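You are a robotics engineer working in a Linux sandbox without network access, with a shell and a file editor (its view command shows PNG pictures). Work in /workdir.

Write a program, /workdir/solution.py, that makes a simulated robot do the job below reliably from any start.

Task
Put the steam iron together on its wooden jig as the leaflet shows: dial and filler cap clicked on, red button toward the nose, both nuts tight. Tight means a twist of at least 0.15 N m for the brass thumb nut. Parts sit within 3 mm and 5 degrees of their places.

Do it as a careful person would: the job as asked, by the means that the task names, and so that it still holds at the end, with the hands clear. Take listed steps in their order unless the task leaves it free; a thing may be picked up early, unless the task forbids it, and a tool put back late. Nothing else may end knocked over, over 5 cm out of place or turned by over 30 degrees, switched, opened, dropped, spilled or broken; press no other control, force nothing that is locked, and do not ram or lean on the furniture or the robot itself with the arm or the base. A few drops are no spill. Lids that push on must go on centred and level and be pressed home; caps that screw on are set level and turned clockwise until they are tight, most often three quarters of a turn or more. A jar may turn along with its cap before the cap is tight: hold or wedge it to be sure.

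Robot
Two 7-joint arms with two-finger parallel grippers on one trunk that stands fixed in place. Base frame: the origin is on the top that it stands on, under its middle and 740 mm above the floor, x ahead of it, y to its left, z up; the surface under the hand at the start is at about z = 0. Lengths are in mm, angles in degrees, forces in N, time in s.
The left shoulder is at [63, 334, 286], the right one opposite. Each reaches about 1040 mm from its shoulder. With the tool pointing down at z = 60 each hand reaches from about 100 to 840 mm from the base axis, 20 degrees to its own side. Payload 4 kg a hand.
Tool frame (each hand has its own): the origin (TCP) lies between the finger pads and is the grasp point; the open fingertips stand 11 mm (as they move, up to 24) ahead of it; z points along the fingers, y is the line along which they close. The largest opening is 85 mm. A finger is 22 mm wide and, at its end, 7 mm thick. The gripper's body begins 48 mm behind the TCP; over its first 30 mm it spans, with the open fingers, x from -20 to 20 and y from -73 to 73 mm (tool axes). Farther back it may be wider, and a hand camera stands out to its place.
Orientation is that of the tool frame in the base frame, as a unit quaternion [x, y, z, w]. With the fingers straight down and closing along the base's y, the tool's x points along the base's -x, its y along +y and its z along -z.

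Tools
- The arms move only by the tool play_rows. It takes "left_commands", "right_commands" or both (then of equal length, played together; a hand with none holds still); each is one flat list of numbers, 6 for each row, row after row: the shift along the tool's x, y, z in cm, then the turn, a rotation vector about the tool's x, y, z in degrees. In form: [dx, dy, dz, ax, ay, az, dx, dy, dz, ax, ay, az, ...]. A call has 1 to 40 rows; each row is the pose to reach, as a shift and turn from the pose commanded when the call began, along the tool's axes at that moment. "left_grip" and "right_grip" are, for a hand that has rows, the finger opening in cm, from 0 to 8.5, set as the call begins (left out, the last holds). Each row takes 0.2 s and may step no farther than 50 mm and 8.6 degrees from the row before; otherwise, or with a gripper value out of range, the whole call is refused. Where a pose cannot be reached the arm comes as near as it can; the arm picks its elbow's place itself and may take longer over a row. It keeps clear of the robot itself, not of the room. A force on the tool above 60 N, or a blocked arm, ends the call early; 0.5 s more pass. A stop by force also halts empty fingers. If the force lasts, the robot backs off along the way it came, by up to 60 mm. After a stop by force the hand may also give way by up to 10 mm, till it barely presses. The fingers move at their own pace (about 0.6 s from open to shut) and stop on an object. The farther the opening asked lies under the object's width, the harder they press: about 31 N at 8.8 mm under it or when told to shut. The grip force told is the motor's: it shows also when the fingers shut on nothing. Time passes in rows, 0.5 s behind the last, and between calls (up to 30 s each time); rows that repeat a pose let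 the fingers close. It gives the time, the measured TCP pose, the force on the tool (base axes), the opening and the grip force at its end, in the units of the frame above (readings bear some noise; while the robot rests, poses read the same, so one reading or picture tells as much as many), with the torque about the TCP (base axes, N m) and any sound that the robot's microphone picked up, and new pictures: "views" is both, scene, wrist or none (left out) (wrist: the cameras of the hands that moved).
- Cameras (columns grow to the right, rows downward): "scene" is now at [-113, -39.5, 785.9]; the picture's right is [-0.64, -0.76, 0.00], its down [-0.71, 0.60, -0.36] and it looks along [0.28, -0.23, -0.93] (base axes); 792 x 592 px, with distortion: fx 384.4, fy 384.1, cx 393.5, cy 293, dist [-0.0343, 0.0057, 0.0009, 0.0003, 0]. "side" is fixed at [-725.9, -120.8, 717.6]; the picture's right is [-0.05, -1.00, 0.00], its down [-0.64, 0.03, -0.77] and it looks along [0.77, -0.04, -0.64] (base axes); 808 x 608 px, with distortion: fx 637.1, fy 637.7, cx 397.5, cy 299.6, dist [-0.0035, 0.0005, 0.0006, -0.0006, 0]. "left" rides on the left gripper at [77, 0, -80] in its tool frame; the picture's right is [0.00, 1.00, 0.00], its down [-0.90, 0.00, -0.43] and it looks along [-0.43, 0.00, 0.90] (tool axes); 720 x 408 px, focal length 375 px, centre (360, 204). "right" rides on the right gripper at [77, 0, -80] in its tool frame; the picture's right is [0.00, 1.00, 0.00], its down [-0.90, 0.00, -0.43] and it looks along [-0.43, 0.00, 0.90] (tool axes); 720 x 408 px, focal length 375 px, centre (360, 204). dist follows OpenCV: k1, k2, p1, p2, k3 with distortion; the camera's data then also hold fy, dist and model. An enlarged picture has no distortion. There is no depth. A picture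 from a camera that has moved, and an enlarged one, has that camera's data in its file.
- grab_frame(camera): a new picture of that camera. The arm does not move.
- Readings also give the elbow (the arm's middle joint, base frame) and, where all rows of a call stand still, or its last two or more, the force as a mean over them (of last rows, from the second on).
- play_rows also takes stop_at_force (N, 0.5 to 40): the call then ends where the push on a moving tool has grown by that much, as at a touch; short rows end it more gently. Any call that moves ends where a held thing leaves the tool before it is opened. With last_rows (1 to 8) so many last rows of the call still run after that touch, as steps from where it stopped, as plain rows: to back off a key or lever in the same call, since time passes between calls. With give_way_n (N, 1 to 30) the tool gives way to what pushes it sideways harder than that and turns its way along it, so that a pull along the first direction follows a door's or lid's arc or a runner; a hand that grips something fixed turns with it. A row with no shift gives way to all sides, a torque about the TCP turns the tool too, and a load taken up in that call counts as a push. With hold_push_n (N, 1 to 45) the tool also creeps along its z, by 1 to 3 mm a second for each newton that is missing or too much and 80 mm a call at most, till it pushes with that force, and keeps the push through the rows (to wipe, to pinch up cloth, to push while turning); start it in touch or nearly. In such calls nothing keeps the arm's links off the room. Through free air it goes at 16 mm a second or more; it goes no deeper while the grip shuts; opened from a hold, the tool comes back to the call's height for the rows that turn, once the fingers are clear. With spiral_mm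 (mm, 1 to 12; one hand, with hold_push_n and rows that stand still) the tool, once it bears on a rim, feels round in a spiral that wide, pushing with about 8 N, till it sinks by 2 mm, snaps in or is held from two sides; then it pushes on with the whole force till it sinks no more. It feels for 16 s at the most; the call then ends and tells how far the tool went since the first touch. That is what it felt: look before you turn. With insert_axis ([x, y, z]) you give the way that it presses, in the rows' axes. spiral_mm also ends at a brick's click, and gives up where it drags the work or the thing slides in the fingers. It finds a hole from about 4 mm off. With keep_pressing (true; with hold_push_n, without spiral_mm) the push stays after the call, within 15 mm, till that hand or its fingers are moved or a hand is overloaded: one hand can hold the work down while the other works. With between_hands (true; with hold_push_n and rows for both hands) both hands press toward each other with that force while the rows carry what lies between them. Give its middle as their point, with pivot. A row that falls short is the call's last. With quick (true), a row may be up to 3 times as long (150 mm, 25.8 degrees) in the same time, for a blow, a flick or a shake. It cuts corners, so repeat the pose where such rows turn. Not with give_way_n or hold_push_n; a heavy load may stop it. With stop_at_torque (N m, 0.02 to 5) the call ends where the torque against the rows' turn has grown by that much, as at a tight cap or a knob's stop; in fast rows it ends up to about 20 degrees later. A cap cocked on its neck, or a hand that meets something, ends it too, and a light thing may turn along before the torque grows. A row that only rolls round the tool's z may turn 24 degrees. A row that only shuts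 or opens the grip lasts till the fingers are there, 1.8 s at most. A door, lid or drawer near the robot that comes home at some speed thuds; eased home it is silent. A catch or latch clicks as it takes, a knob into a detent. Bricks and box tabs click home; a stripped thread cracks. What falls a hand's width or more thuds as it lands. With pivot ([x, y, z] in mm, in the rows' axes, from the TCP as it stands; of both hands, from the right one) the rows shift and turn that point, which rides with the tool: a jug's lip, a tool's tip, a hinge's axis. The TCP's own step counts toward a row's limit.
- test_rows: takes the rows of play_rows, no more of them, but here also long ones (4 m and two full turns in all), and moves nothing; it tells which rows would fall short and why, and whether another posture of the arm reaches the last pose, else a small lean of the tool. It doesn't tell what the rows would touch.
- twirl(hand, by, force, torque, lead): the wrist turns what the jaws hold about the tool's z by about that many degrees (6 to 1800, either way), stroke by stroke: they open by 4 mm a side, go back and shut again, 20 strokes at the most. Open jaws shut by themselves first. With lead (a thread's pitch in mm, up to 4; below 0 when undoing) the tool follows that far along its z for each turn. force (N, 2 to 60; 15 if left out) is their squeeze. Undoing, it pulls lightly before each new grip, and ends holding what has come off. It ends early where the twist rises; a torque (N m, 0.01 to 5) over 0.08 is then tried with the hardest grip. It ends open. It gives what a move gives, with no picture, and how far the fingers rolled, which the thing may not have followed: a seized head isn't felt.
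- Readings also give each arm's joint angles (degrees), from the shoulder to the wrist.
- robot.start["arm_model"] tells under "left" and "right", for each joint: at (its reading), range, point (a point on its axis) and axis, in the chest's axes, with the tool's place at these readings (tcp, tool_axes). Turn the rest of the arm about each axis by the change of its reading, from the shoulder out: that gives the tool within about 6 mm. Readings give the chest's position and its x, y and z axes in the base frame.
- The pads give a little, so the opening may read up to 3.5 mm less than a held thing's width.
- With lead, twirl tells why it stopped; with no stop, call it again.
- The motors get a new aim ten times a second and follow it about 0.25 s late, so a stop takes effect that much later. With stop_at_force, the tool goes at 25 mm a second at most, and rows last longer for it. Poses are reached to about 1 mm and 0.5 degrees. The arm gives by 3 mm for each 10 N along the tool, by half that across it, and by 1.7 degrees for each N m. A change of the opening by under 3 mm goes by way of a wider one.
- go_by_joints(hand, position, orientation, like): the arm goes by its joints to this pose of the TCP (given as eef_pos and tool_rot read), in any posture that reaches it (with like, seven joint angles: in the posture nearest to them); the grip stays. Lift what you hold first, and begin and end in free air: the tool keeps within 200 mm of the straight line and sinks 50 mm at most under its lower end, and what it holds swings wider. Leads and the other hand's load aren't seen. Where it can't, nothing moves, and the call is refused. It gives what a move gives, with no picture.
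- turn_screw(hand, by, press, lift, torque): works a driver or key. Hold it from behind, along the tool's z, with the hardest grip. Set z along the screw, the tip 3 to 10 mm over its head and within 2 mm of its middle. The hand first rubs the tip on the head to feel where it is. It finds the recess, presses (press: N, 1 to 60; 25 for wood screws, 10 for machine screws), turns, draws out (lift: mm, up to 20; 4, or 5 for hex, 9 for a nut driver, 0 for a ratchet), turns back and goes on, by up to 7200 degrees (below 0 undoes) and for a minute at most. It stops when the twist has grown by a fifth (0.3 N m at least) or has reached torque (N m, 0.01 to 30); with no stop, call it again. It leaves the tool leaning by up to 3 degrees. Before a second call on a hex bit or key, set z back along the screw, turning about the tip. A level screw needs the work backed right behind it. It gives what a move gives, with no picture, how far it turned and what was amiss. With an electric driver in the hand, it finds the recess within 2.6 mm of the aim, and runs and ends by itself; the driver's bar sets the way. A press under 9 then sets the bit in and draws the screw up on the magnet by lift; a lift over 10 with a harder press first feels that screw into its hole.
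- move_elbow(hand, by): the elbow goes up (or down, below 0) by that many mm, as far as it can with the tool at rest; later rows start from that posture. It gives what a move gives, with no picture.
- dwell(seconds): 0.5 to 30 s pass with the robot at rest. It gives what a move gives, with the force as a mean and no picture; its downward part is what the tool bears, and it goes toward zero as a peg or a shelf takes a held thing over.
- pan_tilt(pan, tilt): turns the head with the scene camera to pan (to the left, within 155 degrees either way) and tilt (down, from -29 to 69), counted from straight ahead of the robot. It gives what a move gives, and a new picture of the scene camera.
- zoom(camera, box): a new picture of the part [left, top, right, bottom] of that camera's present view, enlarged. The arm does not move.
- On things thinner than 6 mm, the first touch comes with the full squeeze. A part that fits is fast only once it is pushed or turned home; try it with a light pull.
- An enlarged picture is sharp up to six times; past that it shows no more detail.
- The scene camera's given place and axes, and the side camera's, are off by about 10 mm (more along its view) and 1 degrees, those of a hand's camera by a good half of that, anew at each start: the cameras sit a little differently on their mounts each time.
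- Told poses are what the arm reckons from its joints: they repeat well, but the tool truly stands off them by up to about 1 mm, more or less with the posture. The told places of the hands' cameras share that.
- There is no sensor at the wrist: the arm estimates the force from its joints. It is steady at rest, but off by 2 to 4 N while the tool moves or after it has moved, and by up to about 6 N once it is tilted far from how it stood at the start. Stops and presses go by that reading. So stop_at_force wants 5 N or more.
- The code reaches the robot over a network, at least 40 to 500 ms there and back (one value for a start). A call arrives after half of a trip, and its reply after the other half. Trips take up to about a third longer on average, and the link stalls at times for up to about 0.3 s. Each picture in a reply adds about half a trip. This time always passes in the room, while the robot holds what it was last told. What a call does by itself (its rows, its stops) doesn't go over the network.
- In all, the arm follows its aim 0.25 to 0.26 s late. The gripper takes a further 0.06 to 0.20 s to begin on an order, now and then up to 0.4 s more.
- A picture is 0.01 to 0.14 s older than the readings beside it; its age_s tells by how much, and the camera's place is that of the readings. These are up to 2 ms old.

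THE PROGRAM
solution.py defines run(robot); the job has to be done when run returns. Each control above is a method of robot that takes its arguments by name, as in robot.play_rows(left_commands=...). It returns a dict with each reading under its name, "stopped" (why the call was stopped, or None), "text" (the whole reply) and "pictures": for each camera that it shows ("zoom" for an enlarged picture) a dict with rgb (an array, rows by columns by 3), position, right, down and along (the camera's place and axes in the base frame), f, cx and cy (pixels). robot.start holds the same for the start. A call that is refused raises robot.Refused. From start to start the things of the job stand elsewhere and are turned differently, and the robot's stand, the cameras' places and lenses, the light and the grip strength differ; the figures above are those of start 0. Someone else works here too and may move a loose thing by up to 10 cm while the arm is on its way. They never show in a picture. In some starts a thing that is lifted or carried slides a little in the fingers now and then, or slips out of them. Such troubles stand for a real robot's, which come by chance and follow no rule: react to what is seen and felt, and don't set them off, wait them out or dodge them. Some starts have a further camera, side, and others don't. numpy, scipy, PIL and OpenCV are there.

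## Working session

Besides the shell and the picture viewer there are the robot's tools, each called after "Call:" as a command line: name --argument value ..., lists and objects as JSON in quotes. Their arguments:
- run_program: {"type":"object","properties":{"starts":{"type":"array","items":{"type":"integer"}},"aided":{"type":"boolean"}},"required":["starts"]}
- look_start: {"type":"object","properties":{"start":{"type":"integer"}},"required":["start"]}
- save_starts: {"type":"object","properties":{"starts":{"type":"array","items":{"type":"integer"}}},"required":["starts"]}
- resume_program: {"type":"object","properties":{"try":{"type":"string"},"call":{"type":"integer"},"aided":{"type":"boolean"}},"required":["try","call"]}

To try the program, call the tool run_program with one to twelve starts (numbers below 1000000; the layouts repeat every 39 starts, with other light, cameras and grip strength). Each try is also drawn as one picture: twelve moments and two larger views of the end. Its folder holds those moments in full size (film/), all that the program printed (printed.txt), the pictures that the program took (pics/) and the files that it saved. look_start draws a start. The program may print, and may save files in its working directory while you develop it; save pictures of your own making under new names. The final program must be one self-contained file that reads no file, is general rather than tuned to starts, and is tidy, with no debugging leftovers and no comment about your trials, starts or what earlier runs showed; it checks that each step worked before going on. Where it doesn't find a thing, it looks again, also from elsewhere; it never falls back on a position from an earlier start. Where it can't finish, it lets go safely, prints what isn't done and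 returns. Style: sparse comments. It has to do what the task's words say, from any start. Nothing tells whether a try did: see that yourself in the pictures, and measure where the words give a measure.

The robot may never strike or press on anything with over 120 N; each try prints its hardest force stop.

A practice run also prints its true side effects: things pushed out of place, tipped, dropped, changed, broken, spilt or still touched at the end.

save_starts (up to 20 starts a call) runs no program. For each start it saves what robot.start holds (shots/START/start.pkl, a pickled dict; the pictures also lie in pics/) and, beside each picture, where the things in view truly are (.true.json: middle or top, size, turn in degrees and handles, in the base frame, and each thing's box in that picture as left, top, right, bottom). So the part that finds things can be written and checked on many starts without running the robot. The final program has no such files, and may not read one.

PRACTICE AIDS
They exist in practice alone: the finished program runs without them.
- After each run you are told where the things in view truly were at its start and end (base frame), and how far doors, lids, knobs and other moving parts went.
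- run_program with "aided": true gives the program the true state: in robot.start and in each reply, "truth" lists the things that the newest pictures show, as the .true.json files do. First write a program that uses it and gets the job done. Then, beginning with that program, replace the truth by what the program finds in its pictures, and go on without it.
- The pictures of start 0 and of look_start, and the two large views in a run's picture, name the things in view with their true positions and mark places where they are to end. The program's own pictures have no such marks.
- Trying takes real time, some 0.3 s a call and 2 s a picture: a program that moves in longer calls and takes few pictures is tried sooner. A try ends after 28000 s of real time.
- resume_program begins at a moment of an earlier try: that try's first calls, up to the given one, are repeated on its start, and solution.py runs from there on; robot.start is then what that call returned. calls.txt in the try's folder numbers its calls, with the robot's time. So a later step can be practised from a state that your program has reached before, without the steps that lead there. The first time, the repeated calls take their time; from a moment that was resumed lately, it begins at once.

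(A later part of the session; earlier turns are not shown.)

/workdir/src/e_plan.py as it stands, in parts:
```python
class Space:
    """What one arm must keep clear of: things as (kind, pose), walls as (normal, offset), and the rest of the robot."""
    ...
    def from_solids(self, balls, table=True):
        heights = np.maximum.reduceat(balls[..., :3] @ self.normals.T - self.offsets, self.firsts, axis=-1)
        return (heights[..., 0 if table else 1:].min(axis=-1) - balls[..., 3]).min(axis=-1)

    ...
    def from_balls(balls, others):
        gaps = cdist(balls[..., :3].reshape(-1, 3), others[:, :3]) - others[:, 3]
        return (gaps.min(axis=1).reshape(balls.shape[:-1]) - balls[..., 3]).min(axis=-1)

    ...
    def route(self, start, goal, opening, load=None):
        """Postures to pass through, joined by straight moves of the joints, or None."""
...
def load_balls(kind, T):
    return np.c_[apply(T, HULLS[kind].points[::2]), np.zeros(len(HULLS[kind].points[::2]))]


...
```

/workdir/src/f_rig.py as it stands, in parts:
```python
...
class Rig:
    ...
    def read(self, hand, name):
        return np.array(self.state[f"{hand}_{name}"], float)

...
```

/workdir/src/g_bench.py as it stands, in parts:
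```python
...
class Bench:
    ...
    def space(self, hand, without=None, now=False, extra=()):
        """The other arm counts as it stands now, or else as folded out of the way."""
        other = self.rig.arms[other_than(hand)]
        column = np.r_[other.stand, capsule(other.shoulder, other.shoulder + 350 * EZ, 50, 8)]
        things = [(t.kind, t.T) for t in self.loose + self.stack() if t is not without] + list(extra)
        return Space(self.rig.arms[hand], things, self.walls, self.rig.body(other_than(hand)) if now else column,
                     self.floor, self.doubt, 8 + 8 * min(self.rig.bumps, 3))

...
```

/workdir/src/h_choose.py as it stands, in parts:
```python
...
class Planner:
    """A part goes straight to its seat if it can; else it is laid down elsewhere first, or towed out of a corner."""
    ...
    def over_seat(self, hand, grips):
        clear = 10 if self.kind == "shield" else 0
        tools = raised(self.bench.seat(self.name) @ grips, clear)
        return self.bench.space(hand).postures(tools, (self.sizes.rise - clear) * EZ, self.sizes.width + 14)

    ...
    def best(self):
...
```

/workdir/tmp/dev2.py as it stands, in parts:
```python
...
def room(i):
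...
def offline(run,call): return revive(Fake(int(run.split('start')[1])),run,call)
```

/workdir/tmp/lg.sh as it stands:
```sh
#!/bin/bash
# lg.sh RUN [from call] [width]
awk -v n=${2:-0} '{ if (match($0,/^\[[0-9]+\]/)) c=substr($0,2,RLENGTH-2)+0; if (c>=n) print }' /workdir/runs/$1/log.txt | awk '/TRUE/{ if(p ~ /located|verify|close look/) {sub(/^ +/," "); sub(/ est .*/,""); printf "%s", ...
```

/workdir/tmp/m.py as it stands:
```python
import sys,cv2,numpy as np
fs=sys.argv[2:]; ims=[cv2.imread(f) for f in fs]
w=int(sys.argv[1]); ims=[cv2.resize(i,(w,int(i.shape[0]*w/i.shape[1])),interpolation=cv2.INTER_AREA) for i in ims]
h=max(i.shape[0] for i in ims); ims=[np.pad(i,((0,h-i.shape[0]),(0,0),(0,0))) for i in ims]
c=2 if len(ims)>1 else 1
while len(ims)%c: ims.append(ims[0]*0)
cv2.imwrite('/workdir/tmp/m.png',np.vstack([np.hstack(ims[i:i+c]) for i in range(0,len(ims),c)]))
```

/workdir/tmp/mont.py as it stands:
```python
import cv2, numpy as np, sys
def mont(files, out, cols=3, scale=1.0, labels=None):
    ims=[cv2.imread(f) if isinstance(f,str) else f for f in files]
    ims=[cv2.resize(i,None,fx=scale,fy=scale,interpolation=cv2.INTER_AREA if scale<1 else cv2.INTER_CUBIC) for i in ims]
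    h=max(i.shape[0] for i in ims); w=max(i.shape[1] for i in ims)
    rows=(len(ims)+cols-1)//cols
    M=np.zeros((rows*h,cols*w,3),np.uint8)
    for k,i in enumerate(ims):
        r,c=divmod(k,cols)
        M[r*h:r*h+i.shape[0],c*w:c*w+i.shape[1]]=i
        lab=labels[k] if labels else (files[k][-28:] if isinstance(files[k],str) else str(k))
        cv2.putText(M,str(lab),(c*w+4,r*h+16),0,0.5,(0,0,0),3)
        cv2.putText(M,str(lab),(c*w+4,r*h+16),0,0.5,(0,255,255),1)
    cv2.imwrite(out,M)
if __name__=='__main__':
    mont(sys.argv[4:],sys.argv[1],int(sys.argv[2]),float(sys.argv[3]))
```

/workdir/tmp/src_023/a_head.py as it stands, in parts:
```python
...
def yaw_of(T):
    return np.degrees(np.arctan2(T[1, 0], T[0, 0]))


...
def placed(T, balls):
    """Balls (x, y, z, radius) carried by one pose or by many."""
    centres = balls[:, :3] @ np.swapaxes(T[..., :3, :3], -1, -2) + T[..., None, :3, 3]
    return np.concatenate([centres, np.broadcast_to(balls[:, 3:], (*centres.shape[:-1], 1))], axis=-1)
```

View /workdir/tmp/m.png

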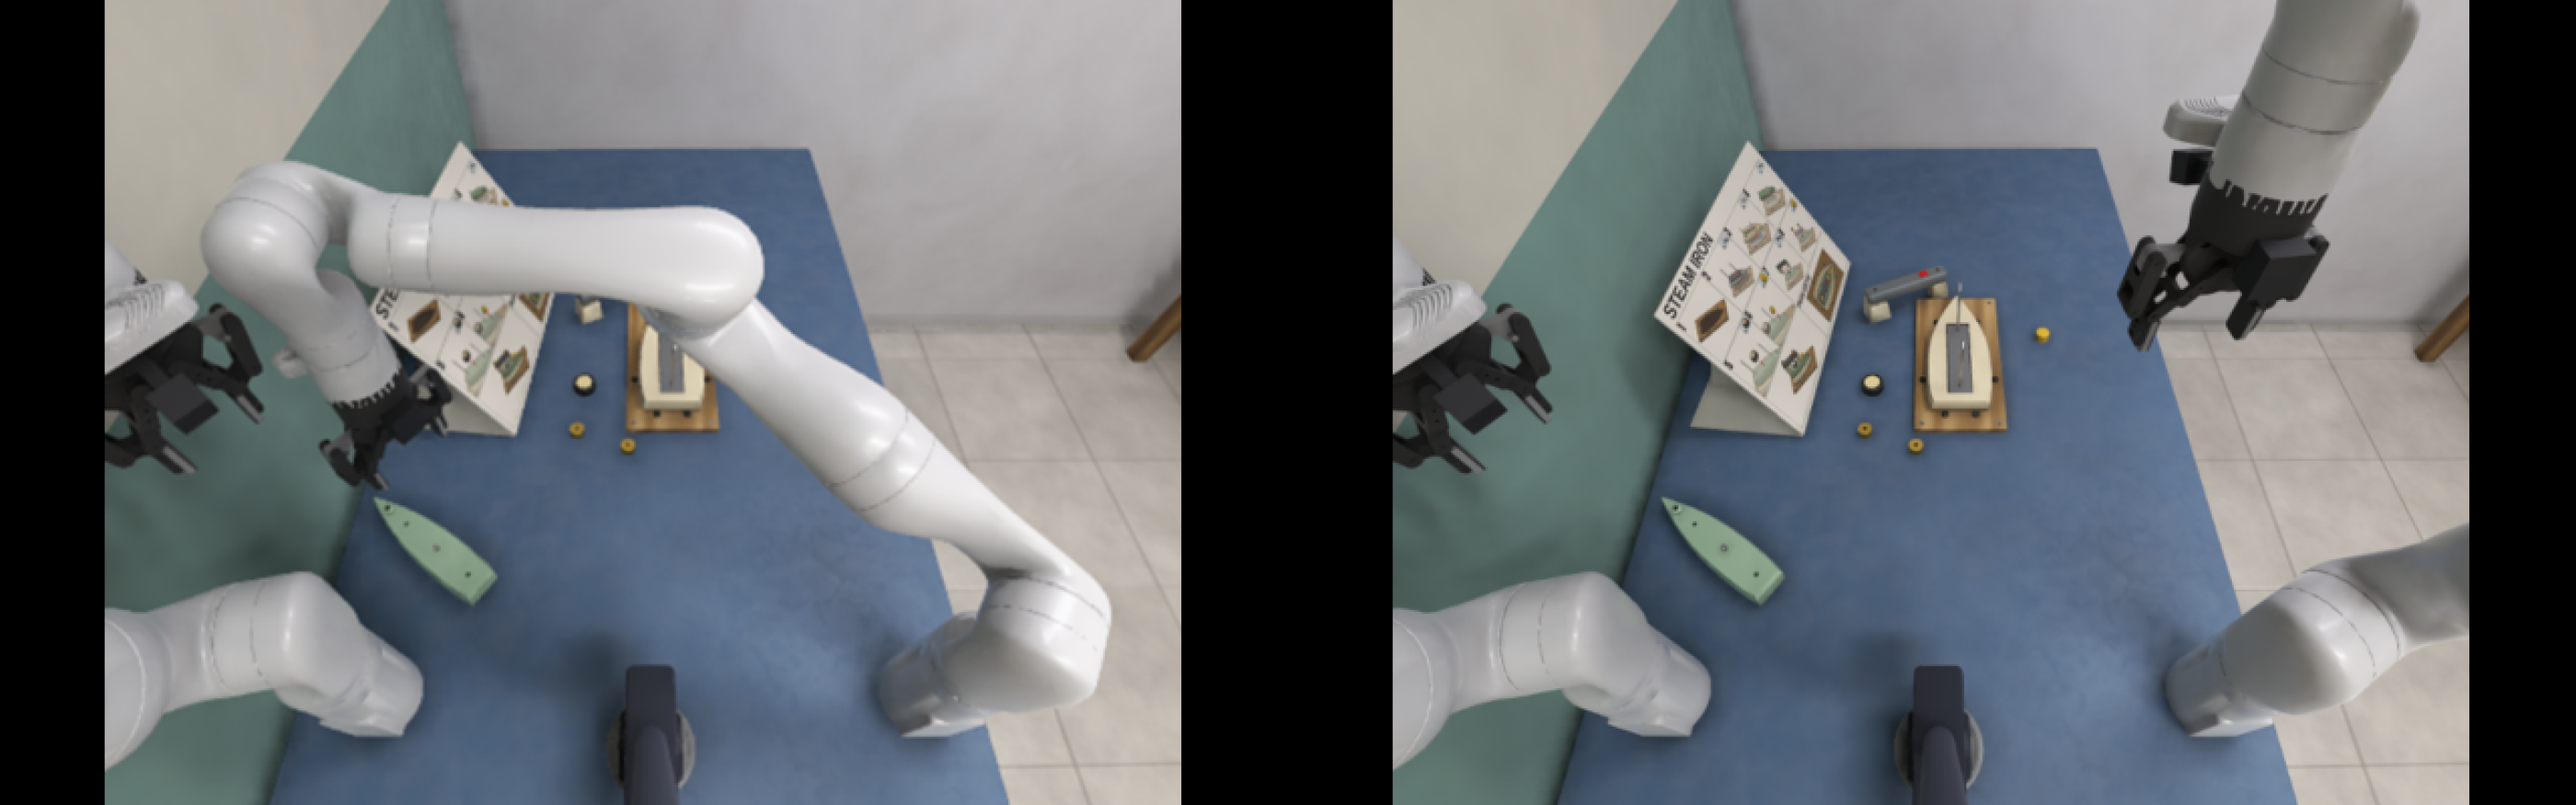

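```bash
cd /workdir && tmp/lg.sh 024_start42 0 260 | grep -n -B8 -A8 "Setback" | cut -c1-300
```

```text
1-
2-[25] calibrated left 5 [ -7.75   2.72 -12.94   0.1    0.28   0.64] [307.98 239.91] -90.2 0.92 [0.25 0.41 0.08 0.06 0.04 0.02 0.04 0.04 0.03]
3-[43] calibrated right 5 [ 0.26  4.19  1.93  0.45  0.22 -0.21] [309.99 240.14] -89.96 0.91 [0.18 0.2  0.06 0.03 0.03 0.02 0.04 0.04 0.03]
4-[47] head [-3.16 -4.27 -3.58] [-0.23  0.27  0.66] 0.96
5-[55] plan plate seat left 2.5 
6-[60] plan plate seat left 2.0 
7-[63]   close look [-0.61  0.25] 0.91 TRUE [121.0, 630.0] 34.0 0 [0.0, 134.0]
8-[73]  > go_by_joints {'hand': 'left'} t 139.1 [308.4 251.3 198.5] F [ 0.6 -1.3 -0.3] w 0.0 23.8 | stopped: the force on the tool passed its limit at 60 N (the readings are from after the stop); the commanded pose is now the measured one | stopped: the force on
9:Setback: the left arm was stopped: stopped (left hand): the force on the tool passed its limit at 60 N (the readings are from after the stop); the commanded pose is now the measured one.
10-[95]   located plate [323.71 213.08  18.17] -87 3 0.78 1208 TRUE [322.0, 215.0] -88.0 3 [11.0, 155.0]
11-[95] plan plate rescue right 13.3 
12-[100] plan plate rescue right 12.9 
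13-[103]   close look [-1.21  0.29] 0.83 TRUE [322.0, 215.0] -88.0 3 [11.0, 155.0]
14-[109] lay down [ 472.02 -233.84] 180
15-[115]  > play_rows {'stop_at_force': 7} t 236.4 [ 518.4 -232.9   62.1] F [-1.1 -0.2  0.8] w 0.0 24.7 | row 1: the held thing left the tool; the commanded pose is now the measured one |  / stops so far: 1, the hardest at 60 N / row 1: the held thing left the to
16-[118] plan plate seat right 0.6 
17-[121] plan plate seat right 0.6 
--
34-[264] plan cap seat left 1.2 
35-[267]   close look [-0.03  1.01] 1.0 TRUE [320.0, 453.0] 172.0 0 [0.0, 16.0]
36-[293] heard: snap / stops so far: 1, the hardest at 60 N / row 10: FORCE; 
37-[296] verify cap 0.96 [-1.14 -0.16 -0.82] 0.08 0.05 TRUE [309.0, 166.0] 156.0 0 [64.0, 80.0]
38-[296] plan handle seat right 0.7 
39-[302] plan handle seat right 0.3 
40-[305]   close look [-0.32 -0.03] 1.0 TRUE [435.0, -16.0] -68.0 0 [0.0, 66.0]
41-[315]  > go_by_joints {'hand': 'right'} t 577.2 [406.3 142.9 231. ] F [0.1 2.1 1. ] w 0.0 24.9 | stopped: the held thing left the tool; the commanded pose is now the measured one | stops so far: 1, the hardest at 60 N / stopped: the held thing left the tool; t
42:Setback: the right arm was stopped: stopped (right hand): the held thing left the tool; the commanded pose is now the measured one.
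43-[322] plan handle seat right 0.6 
44-[326] plan handle seat right 0.3 
45-[329]   close look [ 0.16 -0.24] 1.0 TRUE [427.0, 75.0] -76.0 0 [0.0, 66.0]
46-[372] verify handle 0.87 [-0.98  0.75 -1.51] 0.54 0.57 TRUE [309.0, 267.0] -89.0 0 [64.0, 130.0]
47-[372] plan nut seat left 1.1 
48-[378] plan nut seat left 0.6 
49-[381]   close look [-1.32  0.49] 0.94 TRUE [310.0, 547.0] 35.0 0 [0.0, 13.0]
50-[410] verify nut 1 0.95 [-1.24  0.8   4.17] 1.16 -0.34 TRUE [309.0, 328.0] -44.0 0 [135.0, 148.0]
```

```bash
cd /workdir && awk '{ if (match($0,/^\[[0-9]+\]/)) c=substr($0,2,RLENGTH-2)+0; if (c>=63 && c<=76) print }' runs/024_start42/log.txt | cut -c1-420; sed -n 66,78p runs/024_start42/calls.txt; grep -v '^$' runs/024_start42/printed.txt | tail; ls runs/024_start42/film; python tmp/m.py 900 runs/024_start42/d068_held.jpg runs/024_start42/d071_held.jpg runs/024_start42/d095_loc0.jpg runs/024_start42/d095_loc1.jpg
```

```text
[63]   close look [-0.61  0.25] 0.91
      TRUE [121.0, 630.0] 34.0 0 [0.0, 134.0] est [119.45 629.26   0.  ] 33.5 0.0
[68]   held plate 0.65 211 [0.29 0.95 0.16] [ 0.01 -0.01 -0.48] tries 9
      TRUE [121.0, 630.0] 33.0 0 [0.0, 134.0] est [119.13 630.13   0.34] 33.0 0.1
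[71]   held plate 0.94 218 [ 0.59 -0.3  -2.  ] [-0.06 -1.9  -0.04] tries 0
      TRUE [120.0, 629.0] 33.0 2 [157.0, 300.0] est [120.38 630.61 163.22] 32.9 2.0
[73]   posture off left [-7.78 -0.39 -8.26  0.16  0.78 -0.6  -0.97]
[73]  > go_by_joints {'hand': 'left'} t 139.1 [308.4 251.3 198.5] F [ 0.6 -1.3 -0.3] w 0.0 23.8 | stopped: the force on the tool passed its limit at 60 N (the readings are from after the stop); the commanded pose is now the measured one | stopped: the force on the tool passed its limit at 60 N (the readings are from after the stop); the commanded pose is now the measured one
Setback: the left arm was stopped: stopped (left hand): the force on the tool passed its limit at 60 N (the readings are from after the stop); the commanded pose is now the measured one.
[76] KEEP step plate
66 126.0 s play_rows
67 127.2 s dwell
68 127.4 s grab_frame
69 129.5 s play_rows
70 132.2 s play_rows
71 132.4 s grab_frame
72 135.7 s go_by_joints
73 139.1 s go_by_joints
74 141.7 s go_by_joints
75 143.1 s play_rows
76 144.6 s play_rows
77 147.8 s go_by_joints
78 149.4 s pan_tilt
Setback: the left arm was stopped: stopped (left hand): the force on the tool passed its limit at 60 N (the re Setback: the right arm was stopped: stopped (right hand): the held thing left the tool; the commanded pose is  The iron is put together. 1040s
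00_0s.png
01_35s.png
02_75s.png
03_116s.png
04_189s.png
05_265s.png
06_416s.png
07_547s.png
08_624s.png
09_791s.png
10_966s.png
11_1224s.png
```

View /workdir/tmp/m.png

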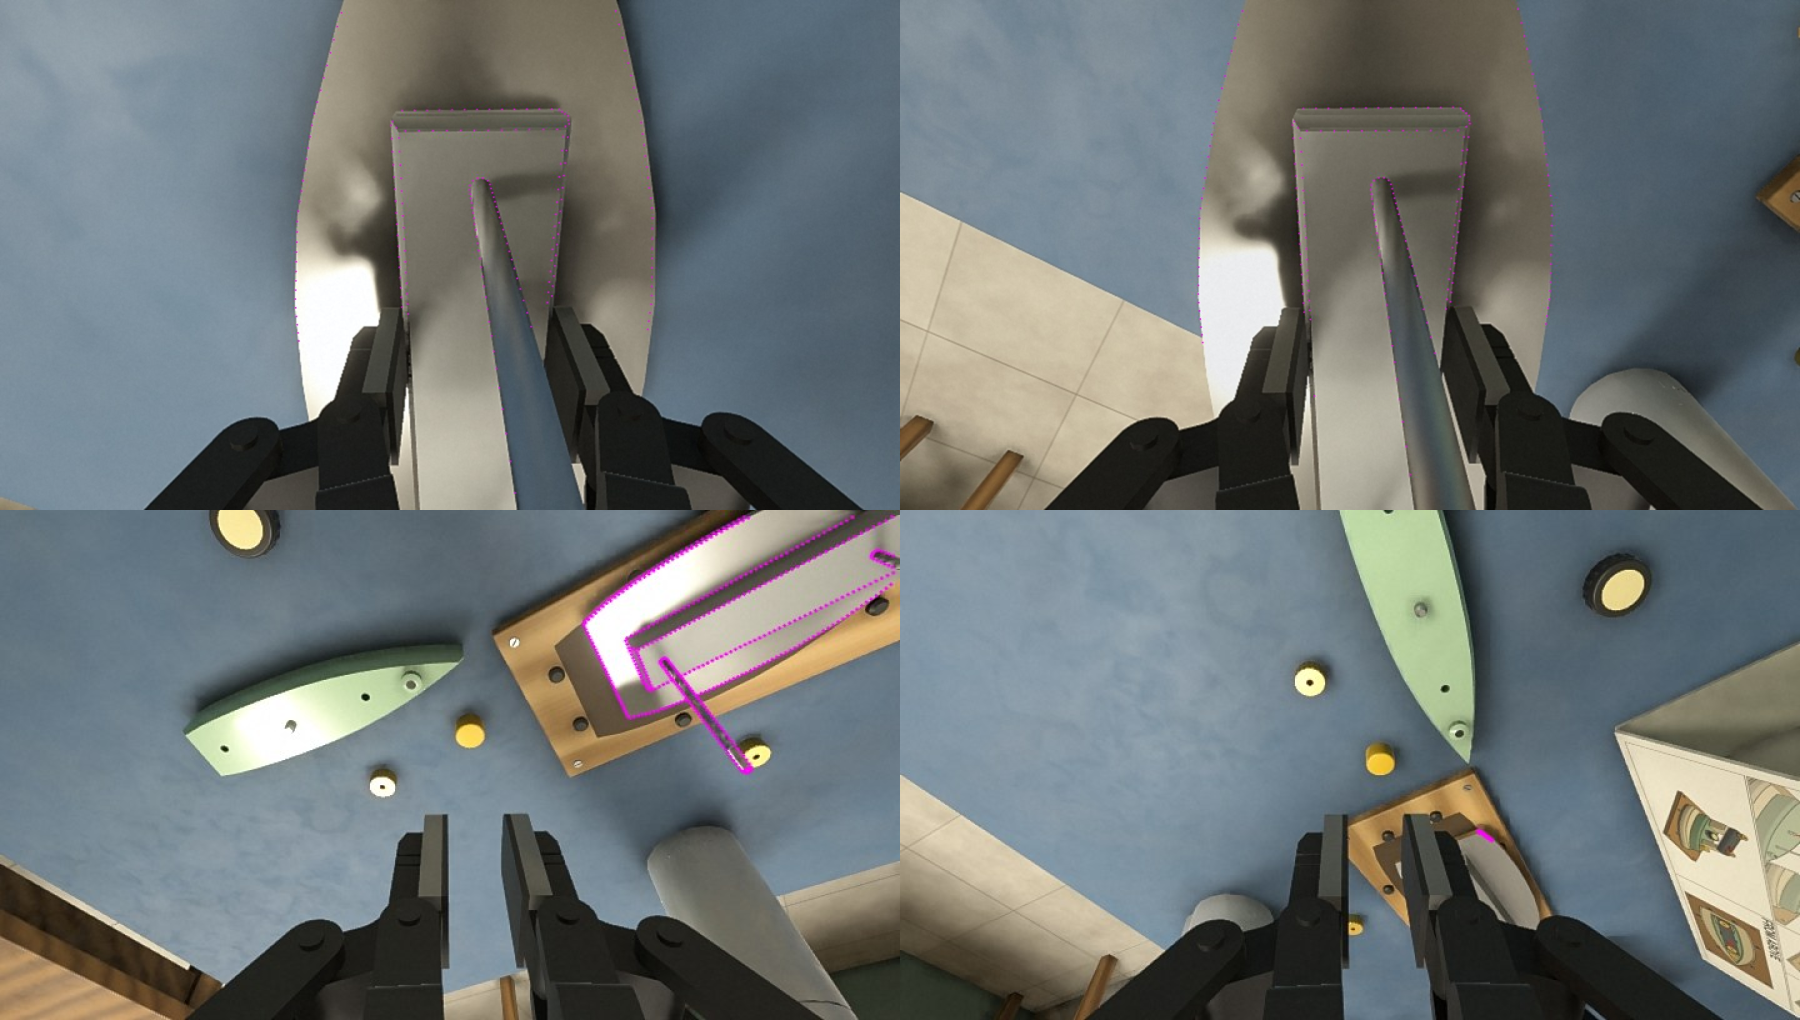

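```bash
cd /workdir && ls runs/024_start42/k*.pkl | head -3; cat > tmp/q2.py <<'E'
exec(open('/workdir/tmp/dev2.py').read())
j=offline('024_start42',55); r,b=j.rig,j.bench
p=Planner(b,'plate'); plan=p.best(); print(plan.hand,plan.posture)
cost,_,Q=p.over_seat(plan.hand,p.turns@plan.grip); print(Q[0])
sp=b.space('left',plan.thing); load=load_balls('plate',inv(plan.grip))
way=sp.route(plan.posture,Q[0],40,load); print(way)
A=r.arms['left']
for q in np.linspace(plan.posture,Q[0],11):
    links,tools=A.links(q); L=placed(tools[0],load)
    print(tools[0,:3,3],round(yaw_of(tools[0])),'stand',Space.from_balls(L[None],A.stand).round(),'links',Space.from_balls(L[None],links[0]).round(),'solids',sp.from_solids(L[None]).round(),sp.room(q,40,load,True).round())
E
python tmp/q2.py; grep -n "KEEP" runs/024_start42/log.txt | head -3
```

```text
runs/024_start42/k138.pkl
runs/024_start42/k148.pkl
runs/024_start42/k171.pkl
left [-82.3    6.24  -0.2  122.7    0.02  51.05  47.93]
[ 17.02   2.7   -0.19 127.44   0.01  49.86  72.98]
[[ 17.02   2.7   -0.19 127.44   0.01  49.86  72.98]]
[100.9  617.26 196.93] 34 stand [139.] links [161.] solids [152.] [131.]
[148.91 603.03 196.7 ] 22 stand [139.] links [161.] solids [135.] [131.]
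[193.27 580.93 196.45] 9 stand [140.] links [161.] solids [128.] [128.]
[232.72 551.8  196.19] -3 stand [142.] links [161.] solids [127.] [127.]
[266.17 516.64 195.91] -16 stand [143.] links [161.] solids [127.] [127.]
[292.73 476.65 195.62] -28 stand [145.] links [161.] solids [127.] [127.]
[311.76 433.14 195.31] -40 stand [146.] links [161.] solids [126.] [126.]
[322.84 387.5  194.99] -53 stand [148.] links [161.] solids [126.] [126.]
[325.81 341.15 194.65] -65 stand [147.] links [161.] solids [126.] [126.]
[320.76 295.5  194.3 ] -78 stand [146.] links [161.] solids [109.] [109.]
[308.02 251.91 193.93] -90 stand [146.] links [161.] solids [96.] [96.]
8:[55] KEEP step plate
21:[76] KEEP step plate
51:[138] KEEP insert
```

```bash
cd /workdir && grep -n -E "twirl|verify nut|Setback|TRUE" runs/024_start51/log.txt | awk '/twirl|verify nut|Setback/{p=1; printf "\n%s", substr($0,1,170); next} p{sub(/.*TRUE/," TRUE"); sub(/ est.*/,""); printf "%s",$0; p=0}' | grep -v '> twirl' | tail -50
```

```text
149:Setback: the tank does not go onto its seat. TRUE [246.0, -184.0] -30.0 0 [133.0, 172.0]
345:[421] verify nut 1 0.87 [-1.12  0.89  4.8 ] 0.45 -0.31 TRUE [421.0, -41.0] -79.0 0 [135.0, 148.0]
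349:[428]   twirl 720.0 None [-1.75  0.17 -1.45] TRUE [421.0, -41.0] -81.0 0 [133.0, 146.0]
351:[430]   twirl 1440.0 None [-1.95  0.07 -2.25] TRUE [420.0, -41.0] -83.0 0 [131.0, 144.0]
354:[432]   twirl 2138.0 the twist at the wrist rose to the torque asked for [-1.95  0.57 -3.85] TRUE [420.0, -40.0] -106.0 0 [130.0, 143.0]
357:[434]   twirl 2168.0 the twist at the wrist rose to the torque asked for [-1.85  0.67 -2.95] TRUE [419.0, -40.0] -130.0 0 [130.0, 143.0]
361:[438] verify nut 1 0.92 [-1.95 -0.1   2.57] 2.95 0.44 TRUE [419.0, -40.0] -130.0 0 [130.0, 143.0]
398:[478] verify nut 2 0.83 [-0.89  0.49  5.85] 1.22 0.23 TRUE [544.0, -40.0] -124.0 0 [135.0, 148.0]
402:[485]   twirl 720.0 None [-0.03  0.45 -0.7 ] TRUE [545.0, -40.0] -114.0 0 [133.0, 146.0]
404:[487]   twirl 1440.0 None [ 0.27  0.65 -2.8 ] TRUE [546.0, -40.0] -114.0 0 [131.0, 144.0]
406:[489]   twirl 2160.0 None [ 0.17  0.95 -3.8 ] TRUE [546.0, -40.0] -114.0 0 [130.0, 143.0]
409:[491]   twirl 2252.0 the twist at the wrist rose to the torque asked for [ 0.27  0.45 -5.1 ] TRUE [546.0, -40.0] 169.0 0 [130.0, 143.0]
412:[493]   twirl 2282.0 the twist at the wrist rose to the torque asked for [ 0.47  0.65 -4.2 ] TRUE [546.0, -40.0] 165.0 0 [130.0, 143.0]
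416:[497] verify nut 2 0.8 [-0.33 -0.39  2.71] 2.82 0.19 TRUE [546.0, -40.0] 165.0 0 [130.0, 143.0]
418:Setback: the nut 2 is not tight.
423:[505]   twirl 30.0 the twist at the wrist rose to the torque asked for [-0.48  0.28 -0.61] TRUE [546.0, -40.0] 165.0 0 [130.0, 143.0]
426:[507]   twirl 191.0 the twist at the wrist rose to the torque asked for [-0.08  1.18  1.59] TRUE [547.0, -40.0] 162.0 0 [130.0, 143.0]
430:[511] verify nut 2 0.77 [-0.62 -0.39  2.86] 3.15 0.34 TRUE [547.0, -40.0] 162.0 0 [130.0, 143.0]
432:Setback: the nut 2 is not tight.
437:[519]   twirl 30.0 the twist at the wrist rose to the torque asked for [-0.86  0.06  0.13] TRUE [547.0, -40.0] 162.0 0 [130.0, 143.0]
440:[521]   twirl 82.0 the twist at the wrist rose to the torque asked for [-0.66  0.36  0.23] TRUE [546.0, -40.0] 162.0 0 [130.0, 143.0]
444:[525] verify nut 2 0.8 [-0.78 -0.57  3.02] 3.07 0.01 TRUE [546.0, -40.0] 162.0 0 [130.0, 143.0]
446:Setback: the nut 2 is not tight.
451:[533]   twirl 30.0 the twist at the wrist rose to the torque asked for [-0.55  0.16  0.36] TRUE [547.0, -40.0] 161.0 0 [130.0, 143.0]
454:[535]   twirl 98.0 the twist at the wrist rose to the torque asked for [0.04 1.66 0.26] TRUE [547.0, -40.0] 161.0 0 [130.0, 143.0]
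458:[539] verify nut 2 0.86 [-0.73  0.61  0.8 ] 2.29 0.01 TRUE [547.0, -40.0] 161.0 0 [130.0, 143.0]
```

```bash
cd /workdir && for s in 51 72; do echo == $s; n=$(grep -n "tank does not go" runs/024_start$s/log.txt | head -1 | cut -d: -f1); m=$(grep -n "plan tank" runs/024_start$s/log.txt | head -1 | cut -d: -f1); sed -n "$m,${n}p" runs/024_start$s/log.txt | awk '/TRUE/{sub(/^ +/," "); printf "%s",$0; next}{printf "\n%s",substr($0,1,130)}' | grep -v -E "note|KEEP" | cut -c1-210; done
```

```text
== 51

[123] plan tank seat left 1.1 [ 58.  13.  -0. 123.   0.  43. -45.] None
[130] plan tank seat left 0.6 [ 56.  15.  -0. 121.   0.  44. -41.] None
[133]   close look [1.85 1.34] 0.12 TRUE [220.0, 121.0] 165.0 0 [0.0, 37.0] est [202.34  67.16   0.  ] 162.9 0.0
[135] plan tank seat left 1.1 [ 48.  11.  -0. 127.   0.  43. -33.] None
[138]   close look [0.06 0.31] 0.86 TRUE [220.0, 121.0] 165.0 0 [0.0, 37.0] est [220.56 121.03   0.  ] 165.1 0.0
[143]   held tank 0.9 208 [-0.38  0.54  0.39] [-0.01  0.05 -0.07] tries 0 TRUE [220.0, 121.0] 165.0 0 [0.0, 37.0] est [220.8  121.23   0.39] 164.9 0.1
[146]   held tank 0.96 206 [0.02 0.02 0.36] [-0.   -0.13 -0.  ] tries 0 TRUE [220.0, 121.0] 165.0 0 [129.0, 167.0] est [220.73 121.11 130.8 ] 165.0 0.2
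[151]   held tank 0.9 207 [-0.02 -0.01 -0.04] [0.   0.04 0.  ] tries 0 TRUE [513.0, 33.0] 0.0 0 [186.0, 224.0] est [515.51  32.87 187.69] 0.3 0.2
[153]   held tank 0.88 206 [-0.01 -0.01  0.02] [-0.    0.01 -0.  ] tries 0 TRUE [513.0, -113.0] 0.0 1 [187.0, 225.0] est [ 514.71 -113.03  188.24] -0.2 0.6
[153]   inspect 0.91 741 [-0.03 -0.19  0.25  0.06 -0.13 -0.05] pl[-0.07 -0.07 -0.1 ] sh[ 0.06  0.31 -0.03]
[154]   line up 32.09 0.86
[157]   held tank 0.81 206 [ 0.05 -0.    0.05] [-0.   -0.05 -0.  ] tries 0 TRUE [511.0, -42.0] 0.0 0 [155.0, 192.0] est [512.92 -42.04 155.77] -0.1 0.1
[157]   line up 1.06 0.13
[160]   held tank 0.82 206 [-0.01 -0.01 -0.01] [-0.    0.01 -0.  ] tries 0 TRUE [511.0, -41.0] 0.0 0 [154.0, 192.0] est [512.71 -40.89 155.25] -0.1 0.1
[160]   line up 0.35 0.18
[162]   held tank 0.77 198 [ 0.88 -0.17  2.61] [ 0.07 -1.75 -0.13] tries 1 TRUE [511.0, -41.0] 0.0 0 [148.0, 186.0] est [513.65 -41.05 152.02] -0.2 1.7
[162]   stage 112.5 0.0 [  1.34  -0.14 114.53] [ 0.11 -1.56 -0.1 ] [ 1.3 -0.5  1.1]
[164]   held tank 0.8 205 [-0.95  0.02 -2.58] [-0.01  1.75  0.02] tries 0 TRUE [510.0, -41.0] 0.0 1 [151.0, 194.0] est [511.73 -41.53 154.7 ] -0.2 1.1
[166]   held tank 0.8 196 [0.95 0.   2.94] [ 0.   -1.94 -0.01] tries 0 TRUE [511.0, -41.0] 0.0 0 [148.0, 187.0] est [513.73 -41.56 152.77] -0.2 1.9
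[166]   stage 112.5 1.3 [  1.42  -0.66 115.28] [-0.21 -1.75 -0.11] [ 0.8  0.5 -0.5]
[168]   held tank 0.87 205 [-1.01  0.02 -2.83] [-0.    1.89  0.02] tries 0 TRUE [510.0, -41.0] 0.0 2 [150.0, 195.0] est [511.24 -41.46 154.95] -0.3 1.7
[170]   held tank 0.78 198 [0.87 0.01 2.56] [ 0.   -1.74 -0.  ] tries 0 TRUE [511.0, -40.0] 0.0 0 [148.0, 186.0] est [513.86 -40.56 152.33] 0.2 1.8
[170]   stage 112.5 1.8 [  1.54   0.35 114.84] [-0.05 -1.64  0.35] [ 0.7 -0.3  0.4]
[172]   held tank 0.83 205 [-0.96 -0.   -2.59] [-0.01  1.76  0.01] tries 0 TRUE [509.0, -41.0] 0.0 2 [150.0, 195.0] est [511.2  -41.36 154.66] -0.3 1.6
[174]   held tank 0.79 198 [0.89 0.01 2.71] [ 0.  -1.8 -0. ] tries 0 TRUE [511.0, -40.0] 0.0 0 [148.0, 187.0] est [514.   -40.64 152.43] -0.1 1.7
[174]   stage 112.5 2.3 [  1.69   0.27 114.94] [ 0.04 -1.52 -0.02] [ 0.6  0.2 -0.8]
[176]   held tank 0.86 205 [-0.96  0.01 -2.59] [-0.    1.76  0.01] tries 0 TRUE [510.0, -41.0] 0.0 2 [151.0, 194.0] est [511.45 -41.5  154.69] -0.1 1.2
[178]   held tank 0.79 207 [-0.07  0.03 -0.17] [-0.    0.13  0.02] tries 0 TRUE [510.0, -40.0] 0.0 1 [159.0, 199.0] est [512.29 -40.92 161.09] -0.1 0.4
[181]   held tank 0.9 207 [-0.    0.03 -0.07] [0.   0.02 0.01] tries 0 TRUE [510.0, 32.0] 0.0 1 [184.0, 224.0] est [512.4   31.74 186.29] -0.1 0.4
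[183]   held tank 0.88 207 [-0.04 -0.   -0.03] [-0.    0.06  0.01] tries 0 TRUE [510.0, -114.0] 0.0 1 [186.0, 225.0] est [ 512.15 -114.06  187.53] -0.1 0.5
[183]   inspect 0.85 808 [-0.17  0.01  0.04  0.04 -0.09  0.  ] pl[-0.01  0.05 -0.1 ] sh[ 0.02 -0.03  0.01]
[184]   line up 31.69 0.64
[188]   held tank 0.84 207 [0.05 0.   0.09] [-0.   -0.07  0.01] tries 0 TRUE [510.0, -41.0] 0.0 0 [155.0, 193.0] est [512.16 -41.   156.09] -0.0 0.4
[188]   line up 0.7 0.33
[190]   held tank 0.77 198 [0.91 0.   2.75] [ 0.   -1.84 -0.  ] tries 0 TRUE [510.0, -41.0] -1.0 0 [149.0, 186.0] est [513.67 -41.36 152.95] -0.6 2.1
[190]   stage 112.5 0.0 [  1.37  -0.51 115.45] [ 0.3  -1.93 -0.32] [ 0.1 -1.2 -0.5]
[192]   held tank 0.86 205 [-0.96 -0.01 -2.64] [-0.    1.78  0.  ] tries 0 TRUE [510.0, -41.0] 0.0 2 [150.0, 195.0] est [511.71 -40.95 154.87] -0.0 1.9
[194]   held tank 0.77 198 [0.92 0.01 2.74] [ 0.   -1.86 -0.  ] tries 0 TRUE [510.0, -41.0] -1.0 0 [149.0, 188.0] est [513.47 -41.36 153.63] -0.6 1.9
[194]   stage 113.5682406591572 1.3 [  1.17  -0.5  116.14] [-0.21 -1.7  -0.35] [ 0.8  0.  -1.2]
[196]   held tank 0.85 205 [-1.01 -0.01 -2.7 ] [-0.    1.86  0.  ] tries 0 TRUE [509.0, -41.0] 0.0 2 [152.0, 196.0] est [511.32 -41.14 156.19] -0.3 1.4
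[198]   held tank 0.79 207 [-0.05  0.06 -0.14] [-0.1   0.1   0.06] tries 7 TRUE [510.0, -40.0] 0.0 0 [149.0, 188.0] est [512.69 -40.54 150.64] 0.3 0.2
[198]   stage 113.5682406591572 1.8 [  0.38   0.31 113.15] [0.07 0.31 0.5 ] [ 0.4 -0.4 -2. ]
[200]   held tank 0.78 198 [ 0.97 -0.1   2.87] [ 0.15 -1.93 -0.11] tries 1 TRUE [510.0, -41.0] 0.0 0 [148.0, 187.0] est [513.47 -40.9  152.9 ] -0.4 1.7
[200]   stage 112.5 0.0 [  1.16  -0.04 115.4 ] [ 0.25 -1.56 -0.12] [ 1.5 -0.2 -1.9]
[202]   held tank 0.85 205 [-1.01 -0.   -2.67] [-0.01  1.83  0.01] tries 0 TRUE [509.0, -41.0] 0.0 1 [151.0, 194.0] est [511.45 -41.65 154.84] -0.3 1.1
[204]   held tank 0.79 196 [0.96 0.02 2.83] [ 0.   -1.92 -0.  ] tries 0 TRUE [510.0, -41.0] 0.0 1 [149.0, 188.0] est [513.52 -41.54 153.55] -0.3 1.8
[204]   stage 113.11715706973287 1.3 [  1.22  -0.68 116.06] [-0.29 -1.66 -0.1 ] [ 0.8 -1.2 -0.8]
[206]   held tank 0.87 205 [-1.07 -0.01 -2.88] [-0.01  1.97  0.01] tries 0 TRUE [510.0, -41.0] 0.0 2 [151.0, 195.0] est [511.63 -40.87 155.75] -0.4 1.6
[208]   held tank 0.77 196 [0.97 0.01 2.9 ] [ 0.   -1.95 -0.  ] tries 0 TRUE [510.0, -41.0] 0.0 1 [148.0, 187.0] est [513.54 -41.35 152.84] 0.1 1.7
[208]   stage 113.11715706973287 1.8 [  1.24  -0.5  115.35] [ 0.2  -1.61  0.31] [ 0.2  0.2 -0.4]
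[210]   held tank 0.89 206 [-1.11 -0.   -2.92] [-0.    2.02  0.01] tries 0 TRUE [509.0, -41.0] 0.0 2 [150.0, 196.0] est [510.91 -41.42 155.03] -0.4 2.0
[212]   held tank 0.83 206 [-0.03  0.02 -0.03] [-0.    0.03  0.01] tries 0 TRUE [510.0, -40.0] 0.0 0 [161.0, 198.0] est [512.4  -40.45 161.64] -0.3 0.3
Setback: the tank does not go onto its seat.
== 72

[154] plan tank seat left 1.2 [ 27.  25.  -0. 105.   0.  50. 161.] None
[159] plan tank seat left 0.8 [ 27.  25.  -0. 105.   0.  50. 161.] None
[162]   close look [-0.27  0.09] 0.83 TRUE [464.0, 131.0] -8.0 0 [0.0, 37.0] est [466.44 130.91   0.  ] -8.1 0.0
[167]   held tank 0.84 224 [-0.44  0.69 -0.03] [ 0.   -0.02 -0.18] tries 0 TRUE [464.0, 132.0] -8.0 0 [0.0, 37.0] est [466.24 131.49   0.05] -8.2 0.1
[170]   held tank 0.83 222 [ 0.03 -0.01  0.31] [ 0.   -0.22  0.  ] tries 0 TRUE [464.0, 131.0] -8.0 0 [130.0, 167.0] est [466.15 131.31 130.35] -8.2 0.2
[176]   held tank 0.9 223 [-0.    0.02 -0.08] [0.   0.01 0.  ] tries 0 TRUE [609.0, 33.0] 0.0 0 [187.0, 225.0] est [611.49  32.8  187.76] -0.2 0.1
[178]   held tank 0.85 222 [ 0.01 -0.    0.07] [ 0.   -0.04 -0.  ] tries 0 TRUE [608.0, -114.0] 0.0 0 [187.0, 226.0] est [ 610.92 -114.19  188.28] -0.1 0.4
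[178]   inspect 0.88 896 [ 0.35 -0.1   0.15  0.02 -0.14  0.04] pl[ 0.21 -0.13  0.12] sh[-0.11  0.02  0.01]
[179]   line up 33.86 0.32
[182]   held tank 0.82 222 [0.01 0.   0.03] [-0.   -0.02  0.  ] tries 0 TRUE [609.0, -41.0] 0.0 0 [155.0, 193.0] est [611.03 -40.3  155.52] -0.2 0.4
[182]   line up 0.47 0.36
[184]   held tank 0.82 223 [-0.01  0.   -0.07] [-0.    0.06 -0.  ] tries 0 TRUE [609.0, -41.0] 0.0 0 [149.0, 187.0] est [611.42 -40.6  149.74] -0.2 0.2
[184]   stage 112.5 0.0 [  0.27  -0.18 112.4 ] [-0.13 -0.02 -0.08] [ 0.6 -0.9  1.4]
[186]   held tank 0.82 222 [0.   0.   0.06] [-0.   -0.01  0.01] tries 0 TRUE [609.0, -41.0] 0.0 0 [142.0, 181.0] est [611.1  -40.34 143.37] 0.2 0.1
[186]   stage 106 1.3 [ -0.07   0.08 106.03] [-0.04  0.14  0.33] [ 2.1  0.4 -0.7]
[188]   held tank 0.86 223 [-0.    0.02 -0.05] [0.   0.02 0.  ] tries 0 TRUE [609.0, -40.0] 0.0 0 [132.0, 170.0] est [611.47 -40.54 132.5 ] -0.3 0.1
[188]   stage 95.5 0.0 [ 0.28 -0.11 95.15] [ 0.03  0.24 -0.16] [ 2.  -0.1  1. ]
[190]   held tank 0.74 208 [1.29 0.02 3.67] [ 0.01 -2.56  0.  ] tries 0 TRUE [609.0, -41.0] 0.0 0 [127.0, 165.0] est [612.54 -41.04 131.21] -0.2 3.0
[190]   stage 90 1.3 [ 1.34 -0.6  93.87] [ 0.04 -2.83 -0.13] [1.1 0.7 0. ]
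[192]   held tank 0.87 222 [-1.42 -0.01 -3.53] [-0.01  2.51  0.01] tries 0 TRUE [609.0, -40.0] 0.0 3 [128.0, 175.0] est [609.94 -39.72 133.25] 0.1 2.4
[194]   held tank 0.74 205 [1.24 0.03 3.81] [ 0.01 -2.56  0.  ] tries 0 TRUE [609.0, -41.0] 0.0 0 [127.0, 165.0] est [612.85 -40.27 131.31] 0.0 2.7
[194]   stage 90 1.8 [ 1.65  0.17 93.96] [ 0.   -2.55  0.12] [ 1.8 -1.7  0.1]
[196]   held tank 0.88 222 [-1.4  -0.01 -3.67] [-0.01  2.52  0.01] tries 0 TRUE [609.0, -41.0] 0.0 3 [127.0, 176.0] est [610.49 -40.57 133.49] 0.0 2.5
[198]   held tank 0.76 206 [1.29 0.24 3.98] [-0.04 -2.68  0.17] tries 1 TRUE [609.0, -41.0] 0.0 1 [126.0, 165.0] est [612.02 -40.82 131.73] 0.1 2.6
[198]   stage 90 2.3 [ 0.82 -0.38 94.39] [ 0.1  -2.44  0.18] [ 1.1 -1.   0.8]
[200]   held tank 0.87 220 [-1.46 -0.02 -3.83] [ 0.    2.64 -0.02] tries 0 TRUE [609.0, -41.0] -1.0 3 [127.0, 175.0] est [610.43 -40.35 133.16] -0.4 2.3
[202]   held tank 0.83 220 [-0.   -0.05 -0.1 ] [-0.    0.03 -0.02] tries 0 TRUE [609.0, -41.0] 0.0 0 [160.0, 198.0] est [611.29 -40.59 161.  ] 0.1 0.1
[205]   held tank 0.89 223 [-0.07 -0.02 -0.11] [ 0.    0.11 -0.02] tries 0 TRUE [609.0, 32.0] 0.0 0 [186.0, 225.0] est [611.4   32.46 186.89] 0.1 0.2
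[207]   held tank 0.85 223 [ 0.03 -0.03  0.05] [-0.   -0.04 -0.02] tries 0 TRUE [608.0, -114.0] 0.0 0 [186.0, 223.0] est [ 610.66 -113.23  186.03] 0.0 0.3
[207]   inspect 0.89 890 [-0.17 -0.18 -0.36  0.04 -0.13 -0.03] pl[ 0.04 -0.08  0.07] sh[ 0.05 -0.59 -0.09]
[208]   line up 32.01 0.47
[211]   held tank 0.83 223 [ 0.01 -0.04  0.04] [-0.   -0.02 -0.02] tries 0 TRUE [609.0, -41.0] 0.0 0 [154.0, 192.0] est [611.57 -40.7  155.58] -0.0 0.2
[211]   line up 0.24 0.09
[213]   held tank 0.83 223 [-0.01 -0.03 -0.06] [-0.    0.05 -0.02] tries 0 TRUE [609.0, -41.0] 0.0 0 [148.0, 186.0] est [611.57 -40.13 149.64] -0.0 0.2
[213]   stage 112.5 0.0 [  0.37   0.37 112.3 ] [-0.07 -0.02  0.01] [1.1 0.1 1.4]
[215]   held tank 0.81 223 [-0.01 -0.02  0.02] [-0.    0.01 -0.01] tries 0 TRUE [609.0, -42.0] 0.0 0 [142.0, 181.0] est [611.26 -41.11 143.66] -0.0 0.4
[215]   stage 106 1.3 [  0.05  -0.61 106.32] [ 0.38 -0.01  0.01] [0.7 0.  1.4]
[217]   held tank 0.75 208 [1.26 0.02 3.66] [ 0.01 -2.5  -0.01] tries 0 TRUE [609.0, -40.0] 0.0 0 [131.0, 169.0] est [612.75 -39.93 136.05] -0.0 2.6
[217]   stage 95.5 0.0 [ 1.52  0.58 98.71] [-0.1  -2.48  0.03] [2.4 0.7 1.3]
[219]   held tank 0.87 220 [-1.42 -0.03 -3.53] [-0.01  2.49  0.  ] tries 0 TRUE [609.0, -41.0] 0.0 3 [132.0, 180.0] est [610.36 -40.84 138.53] -0.1 2.4
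[221]   held tank 0.75 208 [1.22 0.01 3.69] [ 0.01 -2.46 -0.  ] tries 0 TRUE [608.0, -41.0] 0.0 1 [133.0, 172.0] est [611.79 -41.08 138.19] -0.1 2.3
[221]   stage 97.39274640141863 1.3 [  0.56  -0.57 100.85] [ 0.   -2.2  -0.09] [2.4 0.7 0.1]
[223]   held tank 0.88 222 [-1.36 -0.   -3.69] [-0.01  2.46 -0.  ] tries 0 TRUE [609.0, -41.0] 0.0 2 [135.0, 181.0] est [611.11 -40.07 139.97] -0.1 1.8
[225]   held tank 0.83 223 [-0.02 -0.   -0.04] [ 0.    0.03 -0.  ] tries 0 TRUE [608.0, -41.0] 0.0 1 [132.0, 173.0] est [610.33 -40.79 134.66] -0.0 0.5
[225]   stage 97.39274640141863 1.8 [-0.91 -0.28 97.32] [0.1  0.58 0.02] [2.3 1.3 1.2]
[227]   held tank 0.76 205 [1.31 0.01 4.14] [ 0.01 -2.71  0.  ] tries 0 TRUE [610.0, -41.0] 0.0 0 [132.0, 169.0] est [613.55 -40.95 136.6 ] -0.1 3.1
[227]   stage 95.5 0.0 [ 2.32 -0.44 99.25] [ 0.14 -2.98 -0.04] [1.2 0.9 2.1]
[229]   held tank 0.89 220 [-1.51 -0.02 -3.97] [-0.01  2.69  0.  ] tries 0 TRUE [608.0, -40.0] 0.0 3 [133.0, 181.0] est [610.05 -39.9  139.12] 0.0 2.3
[231]   held tank 0.85 223 [ 0.   -0.   -0.12] [ 0.    0.05 -0.01] tries 0 TRUE [609.0, -41.0] 0.0 1 [133.0, 174.0] est [610.74 -40.58 135.76] 0.0 0.5
[231]   stage 98.47656215374799 1.3 [-0.49 -0.07 98.42] [0.13 0.6  0.05] [ 2.5 -0.5 -0.7]
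[233]   held tank 0.74 208 [1.29 0.01 3.74] [ 0.01 -2.57 -0.  ] tries 0 TRUE [609.0, -41.0] 0.0 0 [132.0, 170.0] est [613.02 -40.65 136.89] -0.0 3.1
[233]   stage 95.5 0.0 [ 1.79 -0.14 99.54] [ 0.16 -2.92  0.04] [ 1.2 -0.1 -1. ]
[235]   held tank 0.87 222 [-1.46 -0.02 -3.61] [-0.01  2.56  0.  ] tries 0 TRUE [609.0, -41.0] 0.0 3 [133.0, 181.0] est [610.59 -40.89 139.14] 0.0 2.6
[237]   held tank 0.83 223 [-0.    0.01 -0.11] [ 0.    0.04 -0.01] tries 0 TRUE [609.0, -41.0] 0.0 0 [135.0, 172.0] est [611.04 -40.36 135.67] -0.2 0.3
[237]   stage 98.70411640622862 1.3 [-0.19  0.15 98.33] [-0.01 -0.15 -0.17] [ 1.5 -0.6 -0.4]
[239]   held tank 0.86 223 [-0.02 -0.   -0.01] [ 0.    0.02 -0.  ] tries 0 TRUE [609.0, -41.0] 0.0 0 [133.0, 170.0] est [611.9  -40.53 133.33] -0.2 0.3
[239]   stage 95.5 0.0 [ 0.66 -0.02 95.99] [-0.04 -0.11 -0.19] [ 0.8 -1.5  0.2]
[241]   held tank 0.72 208 [1.3  0.01 3.69] [ 0.01 -2.62 -0.  ] tries 0 TRUE [609.0, -41.0] 0.0 0 [125.0, 164.0] est [612.41 -40.63 130.5 ] 0.1 2.5
[241]   stage 90 1.3 [ 1.16 -0.12 93.16] [ 0.01 -2.4   0.09] [0.4 0.  1.4]
[243]   held tank 0.87 223 [-1.43 -0.   -3.52] [-0.01  2.53  0.  ] tries 0 TRUE [609.0, -41.0] 0.0 3 [127.0, 175.0] est [610.24 -40.71 132.76] 0.1 2.5
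[245]   held tank 0.86 223 [ 0.01 -0.02 -0.06] [-0.    0.   -0.01] tries 0 TRUE [609.0, -41.0] 0.0 0 [159.0, 198.0] est [611.05 -40.23 160.56] 0.1 0.2
Setback: the tank does not go onto its seat.
```

```bash
cd /workdir && python tmp/m.py 1000 runs/024_start72/d188_held.jpg runs/024_start72/d190_held.jpg runs/024_start51/d160_held.jpg runs/024_start51/d162_held.jpg
```

```text
(no output)
```

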